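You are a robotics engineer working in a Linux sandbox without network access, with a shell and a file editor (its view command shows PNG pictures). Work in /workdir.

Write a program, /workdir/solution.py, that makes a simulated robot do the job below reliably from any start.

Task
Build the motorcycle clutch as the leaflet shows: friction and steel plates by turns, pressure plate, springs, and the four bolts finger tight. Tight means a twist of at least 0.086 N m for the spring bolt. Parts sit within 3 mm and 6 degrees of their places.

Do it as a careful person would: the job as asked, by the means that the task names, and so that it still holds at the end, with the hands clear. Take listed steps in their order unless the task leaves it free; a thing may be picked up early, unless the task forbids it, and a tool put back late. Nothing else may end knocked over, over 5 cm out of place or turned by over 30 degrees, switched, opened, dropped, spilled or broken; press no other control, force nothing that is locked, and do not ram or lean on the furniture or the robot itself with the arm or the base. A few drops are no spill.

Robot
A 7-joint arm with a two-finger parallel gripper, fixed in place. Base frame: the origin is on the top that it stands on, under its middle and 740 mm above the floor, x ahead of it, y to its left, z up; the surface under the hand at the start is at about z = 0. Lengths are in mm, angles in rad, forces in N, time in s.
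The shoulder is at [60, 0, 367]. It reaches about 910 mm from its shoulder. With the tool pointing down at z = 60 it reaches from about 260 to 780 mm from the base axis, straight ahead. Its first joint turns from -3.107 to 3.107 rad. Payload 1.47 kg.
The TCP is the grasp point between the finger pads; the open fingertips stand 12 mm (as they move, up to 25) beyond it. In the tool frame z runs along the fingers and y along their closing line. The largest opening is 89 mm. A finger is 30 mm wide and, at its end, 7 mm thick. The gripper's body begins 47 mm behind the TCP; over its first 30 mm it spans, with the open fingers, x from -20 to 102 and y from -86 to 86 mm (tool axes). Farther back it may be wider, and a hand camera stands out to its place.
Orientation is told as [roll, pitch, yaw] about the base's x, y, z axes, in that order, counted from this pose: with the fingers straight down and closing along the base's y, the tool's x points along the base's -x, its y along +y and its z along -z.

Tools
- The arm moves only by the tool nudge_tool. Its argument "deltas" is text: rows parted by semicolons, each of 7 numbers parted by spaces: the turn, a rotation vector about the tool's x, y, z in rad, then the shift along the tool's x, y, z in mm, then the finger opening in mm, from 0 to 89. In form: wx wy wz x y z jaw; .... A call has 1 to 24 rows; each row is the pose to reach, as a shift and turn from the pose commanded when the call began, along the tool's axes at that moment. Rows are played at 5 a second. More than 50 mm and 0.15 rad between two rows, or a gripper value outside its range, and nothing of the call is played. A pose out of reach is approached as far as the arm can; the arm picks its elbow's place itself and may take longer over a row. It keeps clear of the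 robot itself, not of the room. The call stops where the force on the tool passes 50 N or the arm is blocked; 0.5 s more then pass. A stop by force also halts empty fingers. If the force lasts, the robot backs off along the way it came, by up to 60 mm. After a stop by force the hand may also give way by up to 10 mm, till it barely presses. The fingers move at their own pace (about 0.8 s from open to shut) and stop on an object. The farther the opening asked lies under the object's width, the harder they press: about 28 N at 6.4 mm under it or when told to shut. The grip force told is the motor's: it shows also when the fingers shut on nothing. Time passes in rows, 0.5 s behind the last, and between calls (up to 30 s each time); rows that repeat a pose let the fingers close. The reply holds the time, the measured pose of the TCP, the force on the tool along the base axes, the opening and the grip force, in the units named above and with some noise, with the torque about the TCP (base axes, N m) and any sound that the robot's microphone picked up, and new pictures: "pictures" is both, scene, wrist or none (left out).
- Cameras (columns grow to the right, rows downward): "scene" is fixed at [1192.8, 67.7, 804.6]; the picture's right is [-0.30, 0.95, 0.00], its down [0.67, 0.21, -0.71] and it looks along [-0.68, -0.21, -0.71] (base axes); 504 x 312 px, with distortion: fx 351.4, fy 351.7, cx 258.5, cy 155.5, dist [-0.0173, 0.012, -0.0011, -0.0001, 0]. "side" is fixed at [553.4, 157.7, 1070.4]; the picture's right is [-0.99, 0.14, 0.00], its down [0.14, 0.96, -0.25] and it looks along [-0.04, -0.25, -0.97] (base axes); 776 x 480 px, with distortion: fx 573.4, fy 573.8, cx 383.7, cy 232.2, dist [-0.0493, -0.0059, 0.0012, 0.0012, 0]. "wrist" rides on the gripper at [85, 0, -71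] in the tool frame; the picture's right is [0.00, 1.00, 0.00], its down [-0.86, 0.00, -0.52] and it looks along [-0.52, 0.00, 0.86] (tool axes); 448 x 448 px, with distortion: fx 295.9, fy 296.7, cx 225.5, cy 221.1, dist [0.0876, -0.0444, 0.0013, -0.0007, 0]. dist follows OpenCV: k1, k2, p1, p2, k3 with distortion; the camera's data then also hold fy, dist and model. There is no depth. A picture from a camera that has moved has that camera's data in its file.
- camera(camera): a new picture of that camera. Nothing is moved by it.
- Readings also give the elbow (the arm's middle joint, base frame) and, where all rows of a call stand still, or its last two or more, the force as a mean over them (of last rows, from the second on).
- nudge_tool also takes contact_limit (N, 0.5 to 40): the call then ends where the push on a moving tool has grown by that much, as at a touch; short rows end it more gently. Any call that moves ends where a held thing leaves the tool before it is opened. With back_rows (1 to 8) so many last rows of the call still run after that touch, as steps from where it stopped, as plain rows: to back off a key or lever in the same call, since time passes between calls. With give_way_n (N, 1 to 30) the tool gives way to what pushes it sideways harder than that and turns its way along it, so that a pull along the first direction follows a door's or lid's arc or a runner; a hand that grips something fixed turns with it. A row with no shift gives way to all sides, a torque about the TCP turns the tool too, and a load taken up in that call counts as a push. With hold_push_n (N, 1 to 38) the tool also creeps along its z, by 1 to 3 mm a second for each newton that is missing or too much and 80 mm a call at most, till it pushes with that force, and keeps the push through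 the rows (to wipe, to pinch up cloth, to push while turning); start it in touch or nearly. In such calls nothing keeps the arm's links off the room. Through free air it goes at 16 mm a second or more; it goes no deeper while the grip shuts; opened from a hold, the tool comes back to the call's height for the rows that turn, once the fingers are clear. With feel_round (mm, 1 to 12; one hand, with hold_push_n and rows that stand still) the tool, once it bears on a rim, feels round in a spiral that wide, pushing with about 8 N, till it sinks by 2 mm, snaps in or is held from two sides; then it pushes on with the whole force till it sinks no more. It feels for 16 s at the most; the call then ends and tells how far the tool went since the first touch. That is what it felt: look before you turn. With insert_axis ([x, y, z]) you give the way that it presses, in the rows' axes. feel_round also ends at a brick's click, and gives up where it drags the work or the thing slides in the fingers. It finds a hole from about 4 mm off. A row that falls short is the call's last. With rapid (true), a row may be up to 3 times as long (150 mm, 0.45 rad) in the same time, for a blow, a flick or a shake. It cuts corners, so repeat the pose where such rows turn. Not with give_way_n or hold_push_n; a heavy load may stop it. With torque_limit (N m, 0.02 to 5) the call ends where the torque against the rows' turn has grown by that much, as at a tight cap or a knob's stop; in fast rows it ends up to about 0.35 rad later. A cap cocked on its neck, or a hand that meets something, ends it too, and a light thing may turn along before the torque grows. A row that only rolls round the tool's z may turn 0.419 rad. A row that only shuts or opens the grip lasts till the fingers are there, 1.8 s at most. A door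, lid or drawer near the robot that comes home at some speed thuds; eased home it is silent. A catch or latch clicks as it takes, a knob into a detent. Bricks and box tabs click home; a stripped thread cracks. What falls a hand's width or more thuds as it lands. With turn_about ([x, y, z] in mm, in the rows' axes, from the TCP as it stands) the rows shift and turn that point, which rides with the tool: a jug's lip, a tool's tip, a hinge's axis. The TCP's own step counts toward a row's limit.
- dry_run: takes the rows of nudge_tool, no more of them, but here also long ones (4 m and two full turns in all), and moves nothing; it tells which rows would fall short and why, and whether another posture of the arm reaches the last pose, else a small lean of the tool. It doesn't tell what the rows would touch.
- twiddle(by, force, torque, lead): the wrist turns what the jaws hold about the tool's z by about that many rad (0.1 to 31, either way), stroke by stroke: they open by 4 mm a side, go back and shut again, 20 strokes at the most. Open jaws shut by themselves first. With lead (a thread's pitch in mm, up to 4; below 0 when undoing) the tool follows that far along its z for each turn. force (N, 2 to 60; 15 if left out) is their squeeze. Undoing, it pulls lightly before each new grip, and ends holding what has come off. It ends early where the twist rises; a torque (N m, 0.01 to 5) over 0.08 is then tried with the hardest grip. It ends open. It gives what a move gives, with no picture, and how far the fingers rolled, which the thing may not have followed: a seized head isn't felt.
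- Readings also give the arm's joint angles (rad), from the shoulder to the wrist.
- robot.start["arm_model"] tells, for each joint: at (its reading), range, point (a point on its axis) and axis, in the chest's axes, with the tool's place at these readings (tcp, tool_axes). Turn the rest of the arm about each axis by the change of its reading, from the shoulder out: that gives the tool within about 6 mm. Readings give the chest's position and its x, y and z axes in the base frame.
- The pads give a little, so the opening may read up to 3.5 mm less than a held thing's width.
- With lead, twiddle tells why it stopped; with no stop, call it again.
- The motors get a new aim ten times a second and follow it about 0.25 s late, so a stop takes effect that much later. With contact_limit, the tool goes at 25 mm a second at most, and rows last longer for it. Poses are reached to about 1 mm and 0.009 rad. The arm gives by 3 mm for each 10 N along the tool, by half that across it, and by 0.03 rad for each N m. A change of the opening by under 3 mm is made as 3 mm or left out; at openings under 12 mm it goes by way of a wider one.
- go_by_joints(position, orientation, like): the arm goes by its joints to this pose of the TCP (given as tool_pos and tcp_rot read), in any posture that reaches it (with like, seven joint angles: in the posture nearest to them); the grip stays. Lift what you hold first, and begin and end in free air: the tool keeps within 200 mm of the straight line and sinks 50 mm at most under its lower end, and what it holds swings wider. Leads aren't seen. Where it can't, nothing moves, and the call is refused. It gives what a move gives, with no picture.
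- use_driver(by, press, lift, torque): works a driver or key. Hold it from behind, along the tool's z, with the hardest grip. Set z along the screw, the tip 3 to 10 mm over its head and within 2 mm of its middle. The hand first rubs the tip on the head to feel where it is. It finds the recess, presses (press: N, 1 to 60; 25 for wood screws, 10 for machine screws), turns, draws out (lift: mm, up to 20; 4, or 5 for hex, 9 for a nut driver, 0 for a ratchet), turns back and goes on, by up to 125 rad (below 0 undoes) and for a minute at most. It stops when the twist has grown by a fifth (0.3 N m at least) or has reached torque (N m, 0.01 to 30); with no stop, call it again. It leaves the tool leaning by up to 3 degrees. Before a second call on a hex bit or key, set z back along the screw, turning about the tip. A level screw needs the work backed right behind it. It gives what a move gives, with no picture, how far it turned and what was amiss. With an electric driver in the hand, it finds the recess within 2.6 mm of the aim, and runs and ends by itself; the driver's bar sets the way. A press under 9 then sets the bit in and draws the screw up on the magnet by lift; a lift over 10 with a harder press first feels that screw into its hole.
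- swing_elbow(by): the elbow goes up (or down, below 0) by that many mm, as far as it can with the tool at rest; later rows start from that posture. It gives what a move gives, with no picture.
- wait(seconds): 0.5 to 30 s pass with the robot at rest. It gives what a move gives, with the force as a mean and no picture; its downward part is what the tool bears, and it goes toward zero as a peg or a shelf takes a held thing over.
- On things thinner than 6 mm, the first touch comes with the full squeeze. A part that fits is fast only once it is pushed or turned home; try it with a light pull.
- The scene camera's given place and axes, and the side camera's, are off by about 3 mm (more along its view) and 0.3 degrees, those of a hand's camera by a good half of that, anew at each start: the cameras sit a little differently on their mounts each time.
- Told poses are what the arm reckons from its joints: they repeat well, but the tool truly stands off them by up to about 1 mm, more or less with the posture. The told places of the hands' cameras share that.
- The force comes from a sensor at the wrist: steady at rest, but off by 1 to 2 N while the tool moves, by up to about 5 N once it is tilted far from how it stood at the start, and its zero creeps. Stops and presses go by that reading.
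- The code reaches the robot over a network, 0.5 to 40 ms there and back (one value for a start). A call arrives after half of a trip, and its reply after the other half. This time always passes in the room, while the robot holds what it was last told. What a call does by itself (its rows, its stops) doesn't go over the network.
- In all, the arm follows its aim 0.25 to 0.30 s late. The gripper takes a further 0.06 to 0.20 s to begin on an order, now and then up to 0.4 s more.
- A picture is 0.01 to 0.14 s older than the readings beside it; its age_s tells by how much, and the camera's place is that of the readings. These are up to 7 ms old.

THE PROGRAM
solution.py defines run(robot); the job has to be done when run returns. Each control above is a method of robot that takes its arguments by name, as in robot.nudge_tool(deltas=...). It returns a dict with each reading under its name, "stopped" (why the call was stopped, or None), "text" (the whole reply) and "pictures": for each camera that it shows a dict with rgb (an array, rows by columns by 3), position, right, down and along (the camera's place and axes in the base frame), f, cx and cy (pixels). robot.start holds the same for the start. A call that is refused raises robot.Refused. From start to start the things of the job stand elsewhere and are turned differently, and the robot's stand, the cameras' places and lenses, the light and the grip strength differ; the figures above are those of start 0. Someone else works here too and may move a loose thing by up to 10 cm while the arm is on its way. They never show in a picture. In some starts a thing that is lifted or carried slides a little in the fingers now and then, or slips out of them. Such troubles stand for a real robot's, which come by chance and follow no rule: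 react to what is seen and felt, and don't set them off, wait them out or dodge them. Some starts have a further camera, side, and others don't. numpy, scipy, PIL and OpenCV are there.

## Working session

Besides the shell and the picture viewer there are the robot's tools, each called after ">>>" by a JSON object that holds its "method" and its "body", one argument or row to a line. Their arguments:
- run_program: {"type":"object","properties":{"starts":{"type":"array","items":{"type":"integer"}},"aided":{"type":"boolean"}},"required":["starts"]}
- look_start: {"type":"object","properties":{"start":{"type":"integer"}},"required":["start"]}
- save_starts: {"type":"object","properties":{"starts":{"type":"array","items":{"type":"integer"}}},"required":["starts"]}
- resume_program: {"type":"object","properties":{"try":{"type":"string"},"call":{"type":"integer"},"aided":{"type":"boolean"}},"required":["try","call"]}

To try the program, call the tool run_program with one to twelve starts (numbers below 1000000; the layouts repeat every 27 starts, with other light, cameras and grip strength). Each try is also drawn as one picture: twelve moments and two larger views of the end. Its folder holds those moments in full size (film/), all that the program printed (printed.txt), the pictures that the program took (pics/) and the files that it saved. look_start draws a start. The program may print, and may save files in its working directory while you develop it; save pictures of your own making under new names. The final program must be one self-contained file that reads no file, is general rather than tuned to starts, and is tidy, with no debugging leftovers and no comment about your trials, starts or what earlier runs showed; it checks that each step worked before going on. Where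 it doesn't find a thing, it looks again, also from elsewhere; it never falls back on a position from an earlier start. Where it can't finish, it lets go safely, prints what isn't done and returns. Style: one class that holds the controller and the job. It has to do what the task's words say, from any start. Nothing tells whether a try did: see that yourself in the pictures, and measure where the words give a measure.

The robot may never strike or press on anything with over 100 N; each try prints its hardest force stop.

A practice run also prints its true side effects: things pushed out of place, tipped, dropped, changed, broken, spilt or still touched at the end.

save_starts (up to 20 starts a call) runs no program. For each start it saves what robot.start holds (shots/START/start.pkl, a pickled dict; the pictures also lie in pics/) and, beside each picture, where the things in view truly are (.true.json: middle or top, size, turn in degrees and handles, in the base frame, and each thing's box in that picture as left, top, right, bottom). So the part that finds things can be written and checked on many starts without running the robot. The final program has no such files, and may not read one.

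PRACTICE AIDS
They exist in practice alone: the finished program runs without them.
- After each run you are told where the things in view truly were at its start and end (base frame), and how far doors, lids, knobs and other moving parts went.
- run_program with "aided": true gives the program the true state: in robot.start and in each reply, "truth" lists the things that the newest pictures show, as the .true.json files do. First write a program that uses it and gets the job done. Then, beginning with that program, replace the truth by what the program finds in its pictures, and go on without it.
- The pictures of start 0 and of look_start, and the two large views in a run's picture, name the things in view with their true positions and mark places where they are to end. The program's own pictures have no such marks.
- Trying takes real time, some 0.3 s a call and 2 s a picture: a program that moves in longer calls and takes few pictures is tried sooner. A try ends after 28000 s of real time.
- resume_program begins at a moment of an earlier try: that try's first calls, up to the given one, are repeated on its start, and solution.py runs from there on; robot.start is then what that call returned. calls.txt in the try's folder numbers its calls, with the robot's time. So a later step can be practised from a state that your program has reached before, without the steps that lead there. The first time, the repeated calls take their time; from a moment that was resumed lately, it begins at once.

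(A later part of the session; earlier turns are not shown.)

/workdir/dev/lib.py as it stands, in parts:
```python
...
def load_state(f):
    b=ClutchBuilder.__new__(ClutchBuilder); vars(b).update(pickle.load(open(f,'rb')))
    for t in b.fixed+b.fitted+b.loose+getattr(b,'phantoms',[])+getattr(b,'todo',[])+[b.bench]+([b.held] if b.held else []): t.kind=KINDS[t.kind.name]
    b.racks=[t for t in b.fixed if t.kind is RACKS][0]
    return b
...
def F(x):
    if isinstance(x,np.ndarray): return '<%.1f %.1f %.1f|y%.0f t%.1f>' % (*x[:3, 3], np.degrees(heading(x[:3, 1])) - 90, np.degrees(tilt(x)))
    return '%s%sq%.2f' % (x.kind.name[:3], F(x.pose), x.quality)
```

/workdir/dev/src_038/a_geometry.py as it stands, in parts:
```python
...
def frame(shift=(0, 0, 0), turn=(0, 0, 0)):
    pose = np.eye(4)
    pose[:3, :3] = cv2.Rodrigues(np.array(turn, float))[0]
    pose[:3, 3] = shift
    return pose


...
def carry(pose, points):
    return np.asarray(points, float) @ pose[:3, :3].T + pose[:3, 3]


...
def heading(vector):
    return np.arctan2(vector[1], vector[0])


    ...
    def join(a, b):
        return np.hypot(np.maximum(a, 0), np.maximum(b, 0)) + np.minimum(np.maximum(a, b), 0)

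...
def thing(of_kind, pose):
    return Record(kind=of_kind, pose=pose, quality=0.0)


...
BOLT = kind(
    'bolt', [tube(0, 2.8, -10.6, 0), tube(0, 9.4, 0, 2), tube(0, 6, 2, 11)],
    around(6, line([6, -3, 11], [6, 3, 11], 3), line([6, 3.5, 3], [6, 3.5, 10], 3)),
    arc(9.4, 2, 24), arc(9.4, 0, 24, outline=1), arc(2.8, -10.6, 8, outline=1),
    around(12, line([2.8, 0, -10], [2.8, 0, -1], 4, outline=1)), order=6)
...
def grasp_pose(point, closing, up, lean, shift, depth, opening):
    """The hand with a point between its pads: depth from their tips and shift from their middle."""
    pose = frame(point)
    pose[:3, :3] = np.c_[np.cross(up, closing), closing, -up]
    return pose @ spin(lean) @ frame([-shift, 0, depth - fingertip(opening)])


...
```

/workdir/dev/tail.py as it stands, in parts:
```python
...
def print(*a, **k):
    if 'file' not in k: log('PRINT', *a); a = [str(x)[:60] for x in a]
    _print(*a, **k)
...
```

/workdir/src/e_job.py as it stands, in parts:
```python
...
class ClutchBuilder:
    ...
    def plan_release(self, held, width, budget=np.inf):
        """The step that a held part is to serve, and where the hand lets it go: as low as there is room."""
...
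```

```bash
cd /workdir; cat src/b_vision.py src/c_detect.py
```

```text
# ---------------------------------------------------------------- pictures

FAINT = 4.0
MOUNT_SLACK = np.array([1.1, 1.1, 2, 0.0018, 0.0018, 0.0018])


def project(view, points):
    local = (np.asarray(points, float) - view.pose[:3, 3]) @ view.pose[:3, :3]
    depth = np.maximum(local[..., 2], 1)
    x, y = np.clip(local[..., 0] / depth, -1.2, 1.2), np.clip(local[..., 1] / depth, -1.2, 1.2)
    k1, k2, p1, p2, k3 = view.lens
    r2 = x * x + y * y
    gain = 1 + r2 * (k1 + r2 * (k2 + r2 * k3))
    return np.stack([x * gain + 2 * p1 * x * y + p2 * (r2 + 2 * x * x),
                     y * gain + 2 * p2 * x * y + p1 * (r2 + 2 * y * y)], -1) * view.focal + view.centre


def sample(image, pixels):
    flat = np.float32(pixels).reshape(-1, pixels.shape[-2], 2)
    values = cv2.remap(image, flat, None, cv2.INTER_LINEAR)
    return values.reshape(pixels.shape[:-1] + image.shape[2:])


def blur(image, width):
    return cv2.GaussianBlur(image, (0, 0), width)


def disc(radius):
    return cv2.getStructuringElement(cv2.MORPH_ELLIPSE, (2 * radius + 1,) * 2)


def unit_slopes(image):
    """Each channel's slopes, scaled so that together they are near 1 on any clear edge."""
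    slopes = np.array([cv2.Sobel(image, -1, *order, scale=1 / 8).reshape(*image.shape[:2], -1)
                       for order in ((1, 0), (0, 1))])
    return slopes / np.sqrt((slopes ** 2).sum((0, 3), keepdims=True) + FAINT ** 2)


def edge_field(image):
    """Each pixel's edge direction as a doubled angle."""
    dx, dy = unit_slopes(image)
    return blur(np.dstack([(dx * dx - dy * dy).sum(2), 2 * (dx * dy).sum(2)]), 1.0)


def make_view(picture, hand, opening, mount, white):
    """A picture with its camera, and with a mask of what the fingers leave in sight."""
    left, _, right = np.linalg.svd(np.c_[picture['right'], picture['down'], picture['along']])
    told = frame(picture['position'])
    told[:3, :3] = left @ right
    rgb = blur(np.float32(picture['rgb'] / white), 0.7)
    blueness = np.sqrt(rgb[..., 2]) - np.sqrt(rgb[..., 1])
    blueness = blur(cv2.morphologyEx(np.clip(blueness, -0.7, 2.6), cv2.MORPH_CLOSE, disc(4)), 0.7)
    blue = np.clip((rgb[..., 2] / (rgb[..., 1] + 5) - 1.35) * 4, 0, 1)
    hue = np.log(rgb + 8) @ np.float32([[-4, 3.3], [8, 0], [-4, -3.3]]) - np.float32([0, 0.33])
    dark = np.clip((125 - rgb.mean(2)) / 50, 0, 1) * np.exp(-(hue ** 2).sum(2))
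    wood = np.float32((rgb[..., 0] > rgb[..., 1]) & (rgb[..., 1] > 1.28 * rgb[..., 2]))
    warm = np.float32(rgb[..., 0] > 1.22 * rgb[..., 2])
    view = Record(told=told, pose=moved(told, mount), hand=hand, rgb=rgb,
                  focal=np.array([picture['f'], picture.get('fy', picture['f'])]),
                  centre=np.array([picture['cx'], picture['cy']]),
                  lens=picture.get('dist', np.zeros(5)),
                  tints={'spring': blue, 'bolt': dark, 'wood': wood, 'friction plate': warm,
                         'steel plate': 1 - warm, 'pressure plate': 1 - warm},
                  layers={'colour': np.sqrt(rgb) @ np.float32([[8, 36, 0], [8, -36, 16], [8, 0, -16]]),
                          'blue': 25 * blueness})
    view.fields = {name: edge_field(image) for name, image in view.layers.items()}
    free = np.ones(rgb.shape[:2], np.uint8)
    for limits in finger_boxes(opening):
        corners = project(view, carry(hand, list(product(*np.reshape(limits, (3, 2))))))
        cv2.fillConvexPoly(free, cv2.convexHull(np.int32(corners.round())), 0)
    view.free = np.float32(cv2.erode(free, disc(3), borderValue=0))
    return view


def hidden(view, points, others):
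    """Which points lie behind other things."""
    rays = points[:, None] + towards(view, points)[:, None] * np.arange(3, 140, 3.0)[:, None]
    return gaps(rays, others).min(1) < 0


def in_sight(view, points, others=()):
    return (sample(view.free, project(view, points)) > 0.99) & ~hidden(view, points, others)


def towards(view, points):
    way = view.pose[:3, 3] - points
    return way / norm(way, axis=-1, keepdims=True)


def visible_edges(part, view, others):
    edges = part.kind.edges
    points = carry(part.pose, edges[:, :3])
    steps = np.array([-9, -6, -4, -2.5, -1.2, 1.2, 2.5, 4, 6, 9, 12, 16])
    inside = distance(points[:, None] + towards(view, points)[:, None] * steps[:, None], part) < -0.12
    covered = (inside & ((steps > 0) | (edges[:, 6:] > 0))).any(1)
    return edges[~covered & in_sight(view, points, others)]


def edge_pixels(view, pose, edges):
    """Where edge points fall in a picture, and the normals there, for one pose or a stack."""
    turn, shift = np.swapaxes(pose[..., :3, :3], -1, -2), pose[..., None, :3, 3]
    pixels = project(view, edges[:, :3] @ turn + shift)
    along = project(view, (edges[:, :3] + 0.2 * edges[:, 3:6]) @ turn + shift) - pixels
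    return pixels, along[..., ::-1] * [1, -1] / (norm(along, axis=-1, keepdims=True) + 1e-9)


def agreement(field, pixels, normals):
    x, y = normals[..., 0], normals[..., 1]
    values = sample(field, pixels)
    return values[..., 0] * (x * x - y * y) + values[..., 1] * 2 * x * y


def nearest_edges(image, pixels, normals, reach):
    """Looks along each normal for an edge; gives its place and a weight."""
    steps = np.arange(-reach - 1, reach + 1.01, 0.5)
    across = pixels[:, None] + normals[:, None] * steps[:, None]
    along = (normals[:, ::-1] * [1, -1])[:, None]
    profile = sum(sample(image, across + k * along) for k in (-1, 0, 1)) / 3
    profile = profile.reshape(len(pixels), len(steps), -1)
    slope, steps = norm(profile[:, 2:] - profile[:, :-2], axis=2), steps[2:-2]
    before, at, after = slope[:, :-2], slope[:, 1:-1], slope[:, 2:]
    peaks = (at >= before) * (at > after) * at
    best = np.arange(len(pixels)), np.argmax(peaks * np.exp(-(steps / reach) ** 2), axis=1)
    between = 0.25 * (before - after)[best] / np.minimum((before - 2 * at + after)[best], -1e-6)
    shift = steps[best[1]] + np.clip(between, -0.5, 0.5)
    return pixels + normals * shift[:, None], np.clip((peaks[best] - 2) / 8, 0, 1)


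def sightings(part, views, others):
    """The views that show a part, each with the edges in sight; a plate seen edge on does not count."""
    found = [(view, visible_edges(part, view, others)) for view in views
             if part.kind not in PLATES or abs(towards(view, place_of(part)) @ part.pose[:3, 2]) > 0.33]
    return [(view, edges) for view, edges in found if len(edges) >= 10]


def quality(part, seen, poses):
    """How well the pictures bear out each pose: 0 for clutter, near 1 for a clear match."""
    total = sum(agreement(view.fields[part.kind.layer], *edge_pixels(view, poses, edges)).sum(-1)
                for view, edges in seen)
    return total / (sum(len(edges) for _, edges in seen) + 30)


def solve(misfit, values, scale, rounds):
    """Robust least squares, with a unit spring that draws each value to zero."""
    unit = np.eye(len(values))
    for _ in range(rounds):
        errors = misfit(values)
        slopes = np.array([misfit(values + 1e-3 * axis) - errors for axis in unit]) * 1e3
        weighted = slopes / (1 + (errors / scale) ** 2)
        values = values - np.linalg.solve(weighted @ slopes.T + unit, weighted @ errors + values)
    return values


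def match_edges(part, seen, reach):
    matches = []
    for view, edges in seen:
        pixels, normals = edge_pixels(view, part.pose, edges)
        targets, weights = nearest_edges(view.layers[part.kind.layer], pixels, normals, reach)
        matches.append((view, edges[:, :3], targets, normals * weights[:, None]))
    return matches


def edge_errors(pose, matches):
    return np.concatenate([((project(view, carry(pose, points)) - targets) * normals).sum(1)
                           for view, points, targets, normals in matches])


def refine(part, views, slack, others=()):
    """Fits a pose to the edges near it; slack is the doubt in each of its shifts and turns."""
    start, step = part.pose, np.zeros(6)
    seen = sightings(part, views, others)
    part = thing(part.kind, start)
    for reach in (3, 2, 1.5, 1.5) if seen else ():
        matches = match_edges(part, seen, reach)
        step = solve(lambda v: edge_errors(moved(start, v * slack), matches), step, 0.6, 3)
        part.pose = moved(start, step * slack)
    part.quality = quality(part, seen, part.pose)
    return part


def search(part, views, slack, others=(), count=400):
    """The pose within about slack of the given one that the pictures bear out best."""
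    seen, chance = sightings(part, views, others), np.random.default_rng(0)
    if not seen:
        return thing(part.kind, part.pose)
    steps = np.zeros((1, 6))
    for spread in (1, 0.4, 0.2, 0.1):
        noise = chance.uniform(-spread, spread, (count, 6)) * slack
        steps = np.vstack([steps, steps[np.arange(count) % len(steps)] + noise])
        poses = np.tile(np.eye(4), (len(steps), 1, 1))
        poses[:, :3, :3], poses[:, :3, 3] = Rotation.from_rotvec(steps[:, 3:]).as_matrix(), steps[:, :3]
        scores = quality(part, seen, part.pose @ poses)
        best = np.argsort(-scores)[:12]
        steps = steps[best]
    found = thing(part.kind, moved(part.pose, steps[0]))
    found.quality = scores[best[0]]
    return found


def track(part, view, slack, others=()):
    """Follows a part that is most likely where it was, but may have moved by up to slack."""
    close = np.array([0.7, 0.7, 0.7, 0.012, 0.012, 0.02])
    still, shifted = (refine(guess, [view], close, others)
                      for guess in (part, search(part, [view], slack, others)))
    found = shifted if shifted.quality > still.quality + 0.06 else still
    if part.kind in SMALL:
        found.pose = at_range_of(part.pose, found.pose, towards(view, place_of(part)))
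    return found


def at_range_of(known, seen, sight):
    """A pose as seen, moved to a known one's range: one view tells little about that."""
    return frame(sight * (sight @ (known - seen)[:3, 3])) @ seen


def is_borne_out(part, views, others):
    """Whether every view that shows a part's place has the part's edges and its colour there."""
    face = arc(50, 0, 48) if part.kind in PLATES else 0.8 * part.kind.edges
    points, verdicts = carry(part.pose, face[:, :3]), []
    for view, edges in sightings(part, views, others):
        seen = in_sight(view, points, others)
        if seen.mean() > 0.15:
            share = sample(view.tints[part.kind.name], project(view, points))[seen].mean()
            verdicts.append(share > 0.3 and quality(part, [(view, edges)], part.pose) > 0.14)
    return any(verdicts) and all(verdicts)


# ---------------------------------------------------------------- finding things

ATTITUDES = [leaning(lean, 2 * pi * k / count) for lean, count in
             ((0, 1), (0.2, 6), (0.4, 12), (0.57, 16), (0.72, 20), (0.87, 22), (1.02, 24)) for k in range(count)]
LYING = np.array([2, 2, 2, 0.03, 0.03, 0.03])


def from_above(view, z, pitch, spread=1.0):
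    """A grid of points on the plane at height z, and the pixel that shows each."""
    eye, gaze = view.pose[:3, 3], view.pose[:3, 2]
    depth = min((z - eye[2]) / min(gaze[2], -0.3), 700)
    count = fft.next_fast_len(int(2 * depth * spread / pitch))
    steps = pitch * (np.arange(count) - count / 2)
    x, y = np.meshgrid(*((eye + gaze * depth)[:2, None] + steps))
    grid = np.dstack([x, y, 0 * x + z])
    return grid, project(view, grid)


def peaks(view, score, grid, least, radius, others):
    """The cells with the best few tops of a score that no other thing hides."""
    cells = np.argwhere((score > least) & (score >= cv2.dilate(score, np.ones((2 * radius + 1,) * 2))))
    cells = cells[np.argsort(-score[tuple(cells.T)])]
    return [tuple(cell) for cell in cells[~hidden(view, grid[tuple(cells.T)], others)][:8]]


def round_spots(view, z, shapes, others=(), askew=False):
    """Poses of what looks round at about that height; a shape is a circle's radius or a band's two."""
    attitudes, pitch, spread, least = (ATTITUDES, 2, 0.5, 0.33) if askew else (ATTITUDES[:1], 1.5, 1, 0.45)
    attitudes = [pose for pose in attitudes if pose[:3, 2] @ view.pose[:3, 2] < -0.35]
    grid, pixels = from_above(view, z, pitch, spread)
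    dx, dy = unit_slopes(blur(sample(view.layers['colour'], pixels), 1)) * sample(view.free, pixels)[..., None]
    spectrum = fft.fft2(dx + 1j * dy, axes=(0, 1))
    steps, sight = fft.fftfreq(len(grid)) * len(grid) * pitch, grid.mean((0, 1)) - view.pose[:3, 3]
    rays = sight + np.dstack(np.meshgrid(steps, steps, 0))
    scores = np.zeros((len(attitudes), *grid.shape[:2]), np.float32)
    for score, attitude in zip(scores, attitudes):
        axis = attitude[:3, 2]
        span = norm(rays * (sight @ axis / np.minimum(rays @ axis, -1))[..., None] - sight, axis=2)
        outward = np.exp(1j * np.arctan2(*np.gradient(span)))
        for radii in shapes:
            weight = sum((-1) ** k * np.exp(-((span - radius) / 2) ** 2) for k, radius in enumerate(radii))
            kernel = fft.fft2(np.complex64(weight * outward / abs(weight).sum())).conj()
            score += norm(fft.ifft2(spectrum * kernel[..., None], axes=(0, 1)).real, axis=2)
    poses = []
    for cell in peaks(view, scores.max(0), grid, least, 5 if askew else 14, others):
        aside = np.cross(towards(view, grid[cell]), sight / norm(sight))
        poses.append(frame(grid[cell], aside * askew) @ attitudes[scores[:, cell[0], cell[1]].argmax()])
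    return poses


def best_of(parts):
    return max(parts, key=lambda part: part.quality, default=None)


def find_basket(view):
    """The likeliest basket in a picture, taken to stand on the bench."""
    found = []
    for pose in round_spots(view, 72, [[10], [64]]):
        start = search(thing(BASKET, frame(-72 * Z) @ pose), [view], [3, 3, 0, 0, 0, pi / 8])
        found += [refine(thing(BASKET, start.pose @ spin(Z * k * pi / 4)), [view], [2, 2, 0, 0, 0, 0.05])
                  for k in range(4)]
    return best_of(found)


def find_front(view, basket):
    """The basket's pose, turned so that y points to the bench's front: the boards lie that way."""
    grid = np.array(list(product(range(-400, 401, 10), range(-200, 201, 10), [BOARD])), float)
    expected = (abs(grid[:, 0]) > 115) * (grid[:, 1] > -90) - 2.0 * (grid[:, 1] < -120)
    wood = (view.tints['wood'] - 0.3) * view.free
    return max((basket.pose @ spin(Z * k * pi / 2) for k in range(4)),
               key=lambda pose: sample(wood, project(view, carry(pose, grid))) @ expected)


def calibrate(basket, views):
    """Fits the basket and the wrist camera's true mount to views from all round."""
    slack = np.array([6, 6, 0.1, 0, 0, 0.02])
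    fits = [refine(search(basket, [view], slack), [view], slack) for view in views]

    def adopt(values):
        for view in views:
            view.pose = moved(view.told, values[6:] * MOUNT_SLACK)
        return moved(basket.pose, values[:6] * slack)

    values = np.zeros(12)
    for reach in (2, 2, 2, 1.5, 1.5):
        matches = [match for fit, view in zip(fits, views)
                   for match in match_edges(fit, sightings(fit, [view], ()), reach)]
        values = solve(lambda v: edge_errors(adopt(v), matches), values, reach / 3, 5)
        fits = [thing(BASKET, adopt(values))] * len(views)
    return refine(fits[0], views, slack), values[6:] * MOUNT_SLACK


def find_plates(views, kinds, z, others):
    """Plates that lie flat at about that height, each as the kind that fits it best."""
    found = []
    for pose in (pose for view in views for pose in round_spots(view, z, [[44], [56]], others)):
        if all(norm(pose[:3, 3] - place_of(part)) > 25 for part in found):
            guesses = [search(thing(of_kind, pose), views, [3, 3, 3, 0.04, 0.04, pi / of_kind.order], others)
                       for of_kind in kinds]
            found.append(best_of(refine(guess, views, LYING, others) for guess in guesses))
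    return found


def find_askew(views, of_kind, z, others):
    """Plates of a kind that may lean on something, with their middles at about that height."""
    slack, found = np.array([5, 5, 5, 0.15, 0.15, pi / of_kind.order]), []
    for view in views:
        for pose in round_spots(view, z, [[44, 56]], askew=True)[:5]:
            sight = towards(view, pose[:3, 3])
            part = best_of(search(thing(of_kind, frame(sight * step) @ pose), views, slack, others, 200)
                           for step in range(-24, 25, 8))
            part = search(part, views, slack * [0.6, 0.6, 0.6, 0.5, 0.5, 1], others)
            found.append(refine(part, views, LYING, others))
    return found


def tinted_spots(view, of_kind, z, others):
    """Middles of small blots in a spring's or a bolt's colour."""
    grid, pixels = from_above(view, z, 1.0)
    tint = sample(view.tints[of_kind.name] * view.free, pixels)
    return [grid[cell] for cell in peaks(view, blur(tint, 5) - blur(tint, 12), grid, 0.17, 8, others)]


def fit_small(of_kind, spot, views, others):
    """The spring or bolt near a spot: standing, leaning or lying."""
    if of_kind is SPRING:
        attitudes = [(0, 0), *product([0.6], np.arange(4) / 2), *product([pi / 2], np.arange(6) / 6)]
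    else:
        attitudes = [(0, 0), (pi, 0), *product([0.5], np.arange(6) / 3), *product([1.94], np.arange(12) / 6)]
    slack = np.array([6, 6, 6, 0.3, 0.3, pi / 6 * (of_kind is BOLT)])
    guesses = [search(thing(of_kind, frame(spot - 2 * Z) @ leaning(lean, pi * way)), views, slack, others, 250)
               for lean, way in attitudes]
    guesses.sort(key=lambda guess: -guess.quality)
    return best_of(refine(search(guess, views, slack / 2, others), views, slack / 2, others)
                   for guess in guesses[:4])


def find_small(views, kinds, spot, reach, others):
    """Springs or bolts within reach of a spot and at about its height."""
    found = []
    for of_kind, view in product(kinds, views):
        for blot in tinted_spots(view, of_kind, spot[2], others):
            clear = [part for part in found if part.quality > 0.35]
            if norm(blot - spot) < reach and gaps(blot[None], clear)[0] > 3:
                found.append(fit_small(of_kind, blot, views, others))
    return found
```

```bash
cd /workdir; cat dev/t29.py; cat dev/tail.py; cat dev/lg; cat dev/lib.py; cat dev/plan_all.py; ls runs | tail -14; nproc
```

```text
exec(open('/workdir/dev/lib.py').read())
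import sys
b=load_state(glob.glob('runs/%s*/state%s.pkl'%(sys.argv[1],sys.argv[2]))[0]); b.failed=[]; b.held=None
print([s.seat[:2,3].round() for s in b.todo], carry(inv(b.bench.pose),[0,0,0]))
u,v=float(sys.argv[3]),float(sys.argv[4])
for k in range(8):
    p=thing(BOLT,b.bench.pose@frame([u,v,15.3])@leaning(1.94,k*pi/4)); b.loose=[p]; t=time.process_time()
    pl=b.plan_grasp(p,True)
    if pl:
        r=b.plan_release(thing(BOLT,inv(pl.pose)@p.pose),pl.width)
        print(k*45,'total %.1f grasp tilt %.0f cam %s release tilt %.0f rise %.1f cost %.1f'%(pl.total,np.degrees(tilt(pl.pose)),'up' if pl.pose[2,0]>0 else 'down',np.degrees(tilt(r.pose)),r.rise,r.total),b.posture(pl.pose).round(1),b.posture(r.pose).round(1) if b.posture(r.pose) is not None else '','%.0fs'%(time.process_time()-t))
    else: print(k*45,None,'%.0fs'%(time.process_time()-t))


# ---- development logging
import pickle as _pk, time as _t, traceback as _tb, os as _os, sys as _sys
np.set_printoptions(precision=1, suppress=True, linewidth=200)
_C = open('c.txt', 'w', buffering=1); _L = open('log.txt', 'w', buffering=1); _S = Record(n=0, calls=0, t0=_t.time(), t=0, truth=None, depth=0)
def log(*a): print('%4d %5.0f' % (_S.calls, _S.t), '  ' * _S.depth, *a, file=_L)
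def _f(x):
    if isinstance(x, np.ndarray) and x.shape == (4, 4):
        return '<%.1f %.1f %.1f|y%.0f t%.1f>' % (*x[:3, 3], np.degrees(heading(x[:3, 1])) - 90, np.degrees(tilt(x)))
    if isinstance(x, Record):
        if hasattr(x, 'kind') and hasattr(x, 'seat'): return 'step'
        if hasattr(x, 'kind'): return '%s%sq%.2f' % (x.kind.name[:3], _f(x.pose), x.quality)
        if hasattr(x, 'told'): return 'v%d' % x.n
        if hasattr(x, 'name'): return x.name
        return '{' + ' '.join('%s=%s' % (k, _f(v)) for k, v in vars(x).items()) + '}'
    if isinstance(x, (list, tuple)): return '[' + ' '.join(map(_f, x)) + ']'
    if isinstance(x, float): return '%.2f' % x
    return str(x)
class _Robot:
    def __init__(s, r): s.r = r; s.start = r.start; s.Refused = r.Refused
    def __getattr__(s, name):
        def call(**kw):
            _S.calls += 1
            try: d = getattr(s.r, name)(**kw)
            except Exception as e: log('REFUSED', name, e); raise
            _S.t = d.get('t', _S.t); _S.truth = d.get('truth', _S.truth); _S.last = d
            _print(_S.calls, _sys._getframe(3).f_code.co_name, _sys._getframe(4).f_code.co_name, name, (kw.get('deltas') or '').split(';')[-1], {k: v for k, v in kw.items() if k not in ('deltas', 'like', 'orientation')}, '->', d.get('tool_pos'), d.get('tcp_rot'), 'F', d.get('contact_force'), 'w', d.get('gripper_width'), d.get('stopped'), file=_C)
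            if d.get('stopped') or name == 'twiddle' or 'sound' in d.get('text', '') or 'heard' in d.get('text', ''):
                log('*', name, (d.get('stopped') or '')[:60], d.get('tool_pos'), 'F', d.get('contact_force'), 'w', d.get('gripper_width'), {k: v for k, v in d.items() if k not in _KEYS and not k.startswith('stop')} or '')
            if name == 'go_by_joints' and abs(np.array(d['joint angles']) - kw['like']).max() > .3: log('POSTURE', np.round(kw['like'], 2).tolist(), d['joint angles'])
            return d
        return call
_KEYS = ['t', 'tool_pos', 'tcp_rot', 'contact_force', 'torque', 'gripper_width', 'grip_force', 'joint angles', 'elbow', 'chest position', 'chest axes', 'stopped', 'text', 'pictures', 'truth', 'mean force', "joints allow a turn about the tool's z of"]
def _wrap(name, after=None):
    f = getattr(ClutchBuilder, name)
    def g(self, *a, **k):
        t = _t.process_time(); _S.depth += 1
        try: r = f(self, *a, **k)
        except Exception as e:
            _S.depth -= 1; log(name, 'RAISED', repr(e)); raise
        _S.depth -= 1
        if name == 'plan_release' and _sys._getframe(1).f_code.co_name == 'surcharge': return r
        log(name, '' if r is None else 'step' if name == 'place' else _f(r), _f(after(self)) if after else '', '(%.0fs)' % (_t.process_time() - t) if _t.process_time() - t > 3 else '')
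        return r
    setattr(ClutchBuilder, name, g)
_look = ClutchBuilder.look
def _look2(self):
    v = _look(self); _S.n += 1; v.n = _S.n
    _pk.dump(dict(pic=_S.last['pictures']['wrist'], hand=self.hand, jaw=self.width, mount=self.mount, white=self.white, truth=_S.last.get('truth'), by=_sys._getframe(1).f_code.co_name,
                  call=_S.calls, things=[(t.kind.name, t.pose.copy()) for t in self.things()], held=self.held and (self.held.kind.name, self.held.pose.copy())), open('v%03d.pkl' % _S.n, 'wb'))
    return v
ClutchBuilder.look = _look2
def _err(self):
    if not _S.truth or not self.held: return ''
    p = (self.hand @ self.held.pose)[:3, 3]; T = _S.truth['things'] if isinstance(_S.truth, dict) else _S.truth
    t = min(T, key=lambda t: norm(t['centre'] - p)); return 'true-est %s tilt %s' % (t['centre'] - p, t['tilt'])
for _n, _a in dict(locate_basket=lambda s: [s.basket, s.bench], calibrate_camera=lambda s: [s.basket, s.mount * [1, 1, 1, 1e3, 1e3, 1e3]], survey=lambda s: s.loose,
                   inspect=None, search_for=lambda s: [t for t in s.loose if t.kind is s.todo[0].kind], coax=lambda s: s.hand, plan_grasp=None, plan_release=None, pick=lambda s: [s.width, s.held, s.angles], measure_held=lambda s: [s.held, s.width, 'v%d' % _S.n, _err(s)],
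                   place=lambda s: [s.hand, getattr(s, 'short', 0), s.angles], tighten=lambda s: _S.tw, sight_fitted=lambda s: 'v%d' % _S.n, feel_in=lambda s: s.hand, set_down=lambda s: s.hand,  draw_in=lambda s: s.hand).items():
    if hasattr(ClutchBuilder, _n): _wrap(_n, _a)
_fit = ClutchBuilder.advance
def _fit2(self):
    if self.ready and not self.held and not self.pending: log('=====', self.todo[0].kind.name, len(self.fitted))
    _pk.dump({k: v for k, v in vars(self).items() if k not in ('robot',)}, open('state%d.pkl' % _S.calls, 'wb'))
    return _fit(self)
ClutchBuilder.advance = _fit2
_roll = ClutchBuilder.roll
def _roll2(self, a):
    r = _roll(self, a); _S.tw = getattr(_S, 'tw', []) + [r['torque'][2]] if abs(a - .18) < .01 else []; return r
ClutchBuilder.roll = _roll2
_print = print
def print(*a, **k):
    if 'file' not in k: log('PRINT', *a); a = [str(x)[:60] for x in a]
    _print(*a, **k)
def run(robot):
    b = ClutchBuilder(_Robot(robot))
    try:
        if _os.path.exists('/workdir/dev/hook.py'): globals()['b'] = b; exec(open('/workdir/dev/hook.py').read(), globals())
        else: b.build()
    except Exception:
        _tb.print_exc(file=_L); _print('CRASH', _tb.format_exc()[-150:])
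    _print('fitted', len(b.fitted), 'real', round(_t.time() - _S.t0))
def restore(b, f):
    st = _pk.load(open(f, 'rb'))
    K = {k.name: k for k in (BASKET, FRICTION, STEEL, PRESSURE, SPRING, BOLT, STAND, RACKS, GROUND, LEAFLET)}
    for k in st:
        if k not in ('hand', 'angles', 'width'): setattr(b, k, st[k])
    for t in b.fixed + b.fitted + b.loose + b.todo + b.phantoms + [b.bench] + ([b.held] if b.held else []): t.kind = K[t.kind.name]
    b.racks = [t for t in b.fixed if t.kind is RACKS][0]
#!/bin/sh
# print log of run N (prefix), cut
cat /workdir/runs/$1*/log.txt | grep -v '^  File\|^    [a-z~^]' | cut -c1-${2:-230}
import glob, pickle, json, os, time
src=''.join(open(f).read() for f in sorted(glob.glob('/workdir/src/*.py')))
exec(compile(src,'src','exec'))
np.set_printoptions(precision=2,suppress=True,linewidth=170)
def pose_of(d):
    T=np.eye(4); T[:3,:3]=d['R']; T[:3,3]=d['p']; return T
def old_view(f,mount=np.zeros(6),white=np.ones(3)):
    d=pickle.load(open(f,'rb')); v=make_view(d['pic'],pose_of(d),d.get('jaw',89),mount,white); v.d=d; return v
def draw(view,parts,size=None,sc=3,others=(),layer=None):
    im=np.clip(view.rgb if layer is None else np.dstack([view.layers[layer]*2.5]*3),0,255).astype(np.uint8)
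    im=(im*(0.6+0.4*view.free[...,None])).astype(np.uint8)
    im=cv2.resize(im,None,fx=sc,fy=sc,interpolation=cv2.INTER_CUBIC)
    for p in parts:
        e=visible_edges(p,view,others)
        if len(e):
            for u in edge_pixels(view,p.pose,e)[0]: cv2.circle(im,tuple(np.round((u+.5)*sc-.5).astype(int)),1 if sc>1.5 else 0,(255,0,0),-1)
    if size:
        c=project(view,parts[0].pose[:3,3]+(70*Z if parts[0].kind is BASKET else 0))*sc
        im=cv2.getRectSubPix(im,(int(size*sc),int(size*sc)),tuple(np.clip(c,0,447*sc).tolist()))
    return im
def label(im,t):
    cv2.putText(im,t,(3,14),0,0.45,(255,255,0),1); return im
def sheet(ims,cols,out='v/m.png'):
    H=max(i.shape[0] for i in ims); W=max(i.shape[1] for i in ims)
    ims=[cv2.copyMakeBorder(i,0,H-i.shape[0],0,W-i.shape[1],0) for i in ims]
    while len(ims)%cols: ims.append(ims[0]*0)
    cv2.imwrite(out,np.vstack([np.hstack(ims[i:i+cols]) for i in range(0,len(ims),cols)])[:,:,::-1])
def truth(s):
    T={}
    for f in glob.glob(f'/workdir/shots/{s%27}/pics/*.true.json'):
        for t in json.load(open(f))['things']: T[(t['name'],tuple(t['centre']))]=t
    return list(T.values())
STARTS=[1,3,4,5,8,10,13,17,20,22,23,26]
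def residuals(part,views,groups,others=(),reach=2):
    """mean signed residual (mm, along the in-plane outward normal of the edge) per group"""
    out={}
    for v in views:
        e=visible_edges(part,v,others)
        if len(e)<5: continue
        px,n=edge_pixels(v,part.pose,e); q,w=nearest_edges(v.layers[part.kind.layer],px,n,reach)
        r=((q-px)*n).sum(1)
        for name,(sel,dirn) in groups.items():
            k=sel(e)&(w>.5); d=dirn(e)
            g=((project(v,carry(part.pose,e[:,:3]+d*.1))-px)*n).sum(1)*10
            k&=abs(g)>0.6*abs(g).max()
            out.setdefault(name,[]).extend((r[k]/g[k]).tolist())
    return out
rad=lambda e: e[:,:3]*[1,1,0]/norm(e[:,:2],axis=1,keepdims=True)
rr=lambda e: norm(e[:,:2],axis=1)
def report(R):
    for k,v in R.items():
        if len(v): print('%-10s n=%4d q25 %.2f med %.2f q75 %.2f'%(k,len(v),*np.percentile(v,[25,50,75])))
KINDS={k.name:k for k in (BASKET,FRICTION,STEEL,PRESSURE,SPRING,BOLT,STAND,RACKS,GROUND,LEAFLET)}
def load_state(f):
    b=ClutchBuilder.__new__(ClutchBuilder); vars(b).update(pickle.load(open(f,'rb')))
    for t in b.fixed+b.fitted+b.loose+getattr(b,'phantoms',[])+getattr(b,'todo',[])+[b.bench]+([b.held] if b.held else []): t.kind=KINDS[t.kind.name]
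    b.racks=[t for t in b.fixed if t.kind is RACKS][0]
    return b
def load_view(f):
    d=pickle.load(open(f,'rb')); v=make_view(d['pic'],d['hand'],d['jaw'],d['mount'],d['white']); v.d=d
    v.things=[thing(KINDS[n],p) for n,p in d['things']]; v.held=d['held'] and thing(KINDS[d['held'][0]],d['hand']@d['held'][1]); return v
def F(x):
    if isinstance(x,np.ndarray): return '<%.1f %.1f %.1f|y%.0f t%.1f>' % (*x[:3, 3], np.degrees(heading(x[:3, 1])) - 90, np.degrees(tilt(x)))
    return '%s%sq%.2f' % (x.kind.name[:3], F(x.pose), x.quality)
import sys
exec(open('/workdir/dev/lib.py').read())
def world(s):
    d=pickle.load(open(f'/workdir/shots/{s}/start.pkl','rb'))
    class Rb: start=d
    b=ClutchBuilder(Rb); T=truth(s)
    fr=[t for t in T if t['name']=='friction plate']
    yaw=np.radians(np.median([t['yaw'] for t in fr]))
    mid=np.mean([t['centre'] for t in fr],0)*[1,1,0]
    st=np.mean([t['centre'] for t in T if t['name'] in('steel plate','pressure plate')],0)*[1,1,0]
    sm=np.mean([t['centre'] for t in T if 'spring' in t['name']],0)*[1,1,0]
    st=np.mean([t['centre'] for t in T if t['name'] in('steel plate',)],0)*[1,1,0]; c=mid
    for k in range(4):
        B=frame(c,Z*(yaw+k*pi/2))
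        if B[:3,0]@(mid-st)>400: break
    B=B@frame([-262.5,-60,0]); b.bench=thing(GROUND,B); b.basket=thing(BASKET,B.copy()); b.fixed+=[b.basket,thing(LEAFLET,B),thing(RACKS,B)]
    for t in T:
        k=KINDS[{'clutch spring':'spring','spring bolt':'bolt'}.get(t['name'],t['name'])]
        c=np.array(t['centre'])
        if k is FRICTION: c[2]=17.5
        if k is PRESSURE: c[2]=15.5
        if k is BOLT and t['tilt']>90: c[2]=8.8
        a=np.radians(t['yaw'])+pi/2*(k is SPRING)
        if k is BOLT and t['tilt']>90: a=heading(B[:3,1])+.1
        p=thing(k,frame(c,Z*a)@spin(Y*np.radians(t['tilt']))); b.loose.append(p)
    return b
if __name__=='__main__':
  for s in map(int,sys.argv[1:]):
    b=world(s); out=[]
    for k,seat in STEPS:
        site=b.basket.pose@seat
        parts=[p for p in b.loose if p.kind is k]
        if not parts: out.append(k.name+' MISSING'); continue
        part=parts[0]; t=time.process_time()
        plan=b.plan_grasp(part,seat); t=time.process_time()-t
        if plan is None: pl=b.plan_grasp(part); out.append('RELOC '+str(pl and '%.0f lean%.0f d%.1f w%d'%(pl.total,np.degrees(tilt(pl.pose)),pl.depth,pl.width)))
        if plan is None or plan.total>12 or t>8 or tilt(part.pose)>.3: out.append('%s r%.0f t%.0f: %s %.0fs'%(k.name[:3],norm(part.pose[:2,3]),np.degrees(tilt(part.pose)),plan and '%.0f lean%.0f d%.1f'%(plan.total,np.degrees(tilt(plan.pose)),plan.depth),t))
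        b.loose=[p for p in b.loose if p is not part]; b.fitted.append(thing(k,site))
    print(s,'basket r%.0f'%norm(b.basket.pose[:2,3]),' | '.join(out),flush=True)
038_start71
038_start72
039_start73
039_start74
039_start75
039_start76
039_start77
039_start78
039_start79
039_start80
039_start82
039_start83
039_start84
039_start85
2
```

```bash
cd /workdir; dev/lg 039_start76 | cut -c1-200 | tail -90
```

```text
 858  1685  ===== bolt 15
 866  1696  inspect bol<695.7 75.1 15.6|y-180 t70.1>q0.44  
 866  1696  plan_grasp   (4s)
 866  1696  plan_grasp {cost=1.24 least=1.50 depth=6.00 width=19 opening=25 pose=<689.1 75.2 36.1|y-181 t43.0> touch=False total=1.24}  
 880  1720  pick  [18.80 bol<-8.9 0.0 18.8|y1 t66.2>q0.00 [ 0.3  0.9 -0.1  2.   0.2 -0.5  0. ]] 
 881  1721    measure_held bol<695.5 74.7 31.3|y-181 t70.4>q0.34 [bol<-9.0 -0.1 18.7|y1 t66.1>q0.34 18.80 v180 true-est [-0.5  0.3 -0.3] tilt 110] 
 881  1721    plan_release   
 885  1727      * nudge_tool stopped in row 5: the force on the tool changed by as much a [689.4, 76.8, 35.3] F [0.6, 0.0, 1.6] w 18.8 
 888  1730    set_down  <680.7 76.2 64.1|y-181 t43.4> 
 888  1730  place RAISED Setback('the bolt has to be taken anew')
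 888  1730  PRINT Setback: the bolt has to be taken anew.
 888  1730  ===== bolt 15
 898  1745  inspect bol<695.5 77.0 15.9|y-182 t68.1>q0.43  
 898  1745  plan_grasp   (5s)
 898  1745  plan_grasp {cost=3.76 least=1.50 depth=6.00 width=19 opening=25 pose=<697.5 76.9 34.4|y-182 t8.6> touch=False total=3.76}  
 910  1769  pick  [18.80 bol<0.3 0.0 18.7|y-0 t59.8>q0.00 [ 0.1  1.1  0.   1.1 -0.   1.1  0.2]] 
 911  1769    measure_held bol<695.8 77.2 31.9|y-182 t68.1>q0.25 [bol<-0.0 0.3 18.4|y-0 t59.9>q0.25 18.80 v185 true-est [-0.8  0.8 -0.9] tilt 110] 
 911  1769    plan_release   
 915  1776      * nudge_tool stopped in row 5: the force on the tool changed by as much a [328.1, 77.1, 34.3] F [1.0, -0.1, 1.7] w 18.8 
 918  1780    set_down  <328.8 77.9 66.0|y-152 t8.2> 
 918  1780  place RAISED Setback('the bolt has to be taken anew')
 918  1780  PRINT Setback: the bolt has to be taken anew.
 918  1780  ===== bolt 15
 928  1796  inspect bol<326.2 75.3 16.0|y-151 t69.5>q0.44  
 928  1796  plan_grasp   (5s)
 928  1796  plan_grasp {cost=1.68 least=1.50 depth=4.50 width=19 opening=25 pose=<331.9 78.4 35.5|y-151 t34.4> touch=True total=3.18}  
 938  1817    * nudge_tool stopped in row 8: the force on the tool changed by as much a [331.5, 78.9, 35.1] F [0.6, -0.2, 2.6] w 24.8 
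 940  1820  pick  [18.80 bol<5.4 0.0 19.4|y0 t35.3>q0.00 [ 0.4  0.5 -0.   2.4 -0.1  0.9 -0.1]] 
 941  1821    measure_held bol<326.3 75.9 31.9|y-151 t69.5>q0.28 [bol<5.6 0.1 19.5|y0 t35.3>q0.28 18.80 v190 true-est [-1.3  0.1 -0.9] tilt 110] 
 941  1821    plan_release   
 945  1826      * nudge_tool stopped in row 5: the force on the tool changed by as much a [330.9, 80.0, 35.4] F [0.6, -0.5, 2.1] w 18.8 
 948  1830    set_down  <336.8 83.3 65.6|y-151 t34.1> 
 948  1830  place RAISED Setback('the bolt has to be taken anew')
 948  1830  PRINT Setback: the bolt has to be taken anew.
 948  1830  ===== bolt 15
 957  1844  inspect bol<325.3 76.9 15.8|y-151 t69.5>q0.44  
 957  1844  plan_grasp   (5s)
 957  1844  plan_grasp {cost=4.72 least=1.50 depth=6.00 width=19 opening=25 pose=<324.4 76.4 34.5|y-151 t0.0> touch=False total=4.72}  
 972  1870  pick  [18.80 bol<0.6 0.0 18.3|y0 t69.5>q0.00 [ 0.3  0.2 -0.   2.9  0.  -0.  -0.2]] 
 973  1871    measure_held bol<324.9 76.8 31.8|y-151 t69.4>q0.29 [bol<0.5 0.1 18.2|y0 t69.6>q0.29 18.80 v195 true-est [-0.9  0.2 -0.8] tilt 111] 
 973  1871    plan_release   
 977  1876      * nudge_tool stopped in row 5: the force on the tool changed by as much a [325.1, 77.8, 34.6] F [0.7, -0.2, 1.6] w 18.8 
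 980  1880    set_down  <324.4 77.1 66.3|y-151 t0.3> 
 980  1880  place RAISED Setback('the bolt has to be taken anew')
 980  1880  PRINT Setback: the bolt has to be taken anew.
 980  1880  ===== bolt 15
 989  1894  inspect bol<325.0 77.2 16.1|y-151 t69.2>q0.45  
 989  1894  plan_grasp   (6s)
 989  1894  plan_grasp {cost=10.23 least=1.50 depth=6.00 width=19 opening=25 pose=<326.3 78.0 37.1|y-151 t34.4> touch=False total=10.23}  
1001  1920  pick  [18.80 bol<10.0 -0.0 18.0|y-0 t34.8>q0.00 [ 0.3  0.5  0.   2.4 -0.1  0.9 -0.1]] 
1002  1920    measure_held bol<324.8 77.3 31.8|y-151 t69.2>q0.27 [bol<10.2 0.0 18.2|y-0 t34.8>q0.27 18.80 v200 true-est [-0.8 -0.3 -0.8] tilt 110] 
1002  1920    plan_release   
1006  1926      * nudge_tool stopped in row 5: the force on the tool changed by as much a [327.6, 78.8, 36.7] F [0.8, -0.2, 1.7] w 18.8 
1009  1929    set_down  <333.0 81.8 66.4|y-151 t34.2> 
1009  1929  place RAISED Setback('the bolt has to be taken anew')
1009  1929  PRINT Setback: the bolt has to be taken anew.
1009  1929  ===== bolt 15
1019  1944  inspect bol<326.1 77.9 16.1|y-150 t69.2>q0.45  
1019  1944  plan_grasp   (5s)
1019  1944  plan_grasp {cost=7.41 least=1.50 depth=6.00 width=19 opening=25 pose=<325.3 77.5 34.8|y29 t0.0> touch=False total=11.51}  
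1031  1968  pick  [18.80 bol<-0.2 -0.0 19.3|y-180 t68.7>q0.00 [ 0.4  0.2 -0.   2.9  0.3  0.   2.7]] 
1032  1969    measure_held bol<326.6 77.8 31.9|y-151 t68.8>q0.39 [bol<-0.6 -0.1 19.0|y-180 t68.8>q0.39 18.80 v205 true-est [-0.6  0.2 -0.9] tilt 109] 
1032  1969    plan_release   
1036  1978      * nudge_tool stopped in row 5: the force on the tool changed by as much a [326.3, 77.6, 35.2] F [0.6, 0.0, 2.7] w 18.8 
1039  1982    set_down  <325.5 77.6 67.0|y-151 t0.1> 
1039  1982  place RAISED Setback('the bolt has to be taken anew')
1039  1982  PRINT Setback: the bolt has to be taken anew.
1039  1982  ===== bolt 15
1049  1997  inspect bol<327.6 77.2 16.0|y29 t71.4>q0.43  
1049  1997  plan_grasp   (6s)
1049  1997  plan_grasp {cost=11.81 least=1.50 depth=6.00 width=19 opening=25 pose=<325.9 76.3 34.6|y-152 t8.6> touch=False total=13.24}  
1062  2025  pick  [18.80 bol<-1.1 -0.0 19.1|y-181 t62.4>q0.00 [ 1.9 -0.7 -2.1  2.8 -1.9  0.5  1. ]] 
1063  2026    measure_held bol<327.1 77.7 31.8|y29 t70.6>q0.42 [bol<-1.2 -0.1 18.9|y-181 t62.1>q0.42 18.80 v210 true-est [-0.1  0.3 -0.8] tilt 111] 
1063  2026    plan_release   
1067  2035      * nudge_tool stopped in row 6: the force on the tool changed by as much a [324.4, 75.1, 34.8] F [1.2, -0.3, 1.6] w 18.8 
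1070  2040    set_down  <324.0 74.6 65.9|y-122 t8.3> 
1070  2040  place RAISED Setback('the bolt has to be taken anew')
1070  2040  PRINT Setback: the bolt has to be taken anew.
1070  2040  ===== bolt 15
1079  2053  inspect bol<325.9 76.5 16.1|y59 t67.7>q0.41  
1079  2053  plan_grasp {cost=11.42 least=1.50 depth=4.00 width=19 opening=25 pose=<336.9 86.2 34.5|y53 t61.2> touch=True total=17.86}  (6s)
1089  2075    * nudge_tool stopped in row 7: the force on the tool changed by as much a [336.7, 85.8, 34.1] F [0.9, -0.6, 2.4] w 24.8 
1091  2078  pick  [18.80 bol<-9.5 -0.0 20.8|y6 t52.1>q0.00 [ 0.6  0.8 -0.1  1.9 -0.2  1.4  2.8]] 
1092  2078    measure_held bol<326.8 76.1 31.6|y59 t68.0>q0.37 [bol<-9.1 -0.7 21.2|y6 t52.0>q0.37 18.80 v215 true-est [-0.8 -0.1 -0.6] tilt 109] 
1092  2078    plan_release   
1096  2087      * nudge_tool stopped in row 5: the force on the tool changed by as much a [695.9, 79.3, 37.9] F [1.0, -0.1, 2.0] w 18.8 
1099  2091    set_down  <692.6 82.1 69.6|y-187 t22.5> 
1099  2091  place RAISED Setback('the bolt has to be taken anew')
1099  2091  PRINT Setback: the bolt has to be taken anew.
1100  2092  PRINT Not fitted: bolt
```

```bash
cd /workdir; cat > dev/t30.py <<'EOF'
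exec(open('/workdir/dev/lib.py').read())
import sys
b=load_state(glob.glob('runs/%s*/state%s.pkl'%(sys.argv[1],sys.argv[2]))[0]); b.failed=[]; b.held=None
print('basket',F(b.basket.pose),[carry(b.basket.pose,s.seat[:3,3]).round() for s in b.todo], 'robot in bench',carry(inv(b.bench.pose),[0,0,0]))
print('limits',b.arm.limits)
for side in (1,-1):
  for al in range(35,91,5):
    row=[]
    for shift in (-10,-5,0,5,10):
        bolt=frame()
        pose=grasp_pose(Z*1.,Y,Z,Y*side*np.radians(al),shift,5,19)
        r=b.plan_release(thing(BOLT,inv(pose)),19)
        row.append('   --    ' if not r else '%4.1f y%4.0f'%(r.total,np.degrees(heading(-r.pose[:3,2]))))
    print('cam','up  ' if pose[2,0]>0 else 'down',al,' | '.join(row))
EOF
python3 dev/t30.py 039_start76 1070
```

```text
basket <510.4 16.8 0.2|y-0 t0.0> [array([530.,  -2.,  97.])] robot in bench [-510.43  -17.53   -0.18]
limits [[-3.05 -2.02 -3.05 -0.05 -3.05 -1.66 -3.05]
 [ 3.05  2.06  3.05  3.16  3.05  3.11  3.05]]
cam up   35  0.9 y 180 |  0.8 y 180 |  0.6 y 180 |  8.3 y -30 |  8.2 y -30
cam up   40  1.0 y 180 |  1.0 y 180 |  0.8 y 180 |    --     |    --    
cam up   45  1.0 y 180 |  1.1 y 180 |  0.9 y 180 |    --     |    --    
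cam up   50  1.0 y 180 |  1.1 y 180 |  1.1 y 180 |    --     |    --    
cam up   55  0.9 y 180 |  1.1 y 180 |  1.1 y 180 | 11.6 y  15 | 12.3 y  15
cam up   60  0.8 y 180 |  1.1 y 180 |    --     |    --     |    --    
cam up   65  0.6 y 180 |    --     |    --     |    --     |    --    
cam up   70  4.8 y  75 |    --     |    --     |    --     |    --    
cam up   75    --     |    --     |    --     |    --     |    --    
cam up   80    --     |    --     |    --     |    --     |    --    
cam up   85    --     |    --     |    --     |    --     |    --    
cam up   90    --     |    --     |    --     |    --     |    --    
cam down 35  0.8 y  -0 |  0.9 y  -0 |  0.6 y  -0 |  0.8 y  -0 |  0.9 y  -0
cam down 40  1.0 y  -0 |  1.0 y  -0 |  0.8 y  -0 |  1.0 y  -0 |  1.0 y  -0
cam down 45  1.1 y  -0 |  1.0 y  -0 |  0.9 y  -0 |  1.1 y  -0 |  1.0 y  -0
cam down 50  1.5 y -15 |  1.1 y  -0 |  1.1 y  -0 |  1.1 y  -0 |  1.0 y  -0
cam down 55  4.0 y  15 |  3.3 y  15 |  2.8 y  15 |  1.9 y  30 |  1.7 y  30
cam down 60    --     |    --     |    --     |  2.9 y  30 |  1.9 y  45
cam down 65    --     |    --     |    --     |    --     |  2.1 y  60
cam down 70    --     |    --     |    --     |    --     |  2.4 y  75
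cam down 75    --     |    --     |    --     |    --     |    --    
cam down 80    --     |    --     |    --     |    --     |    --    
cam down 85    --     |    --     |    --     |    --     |    --    
cam down 90    --     |    --     |    --     |    --     |    --    
```

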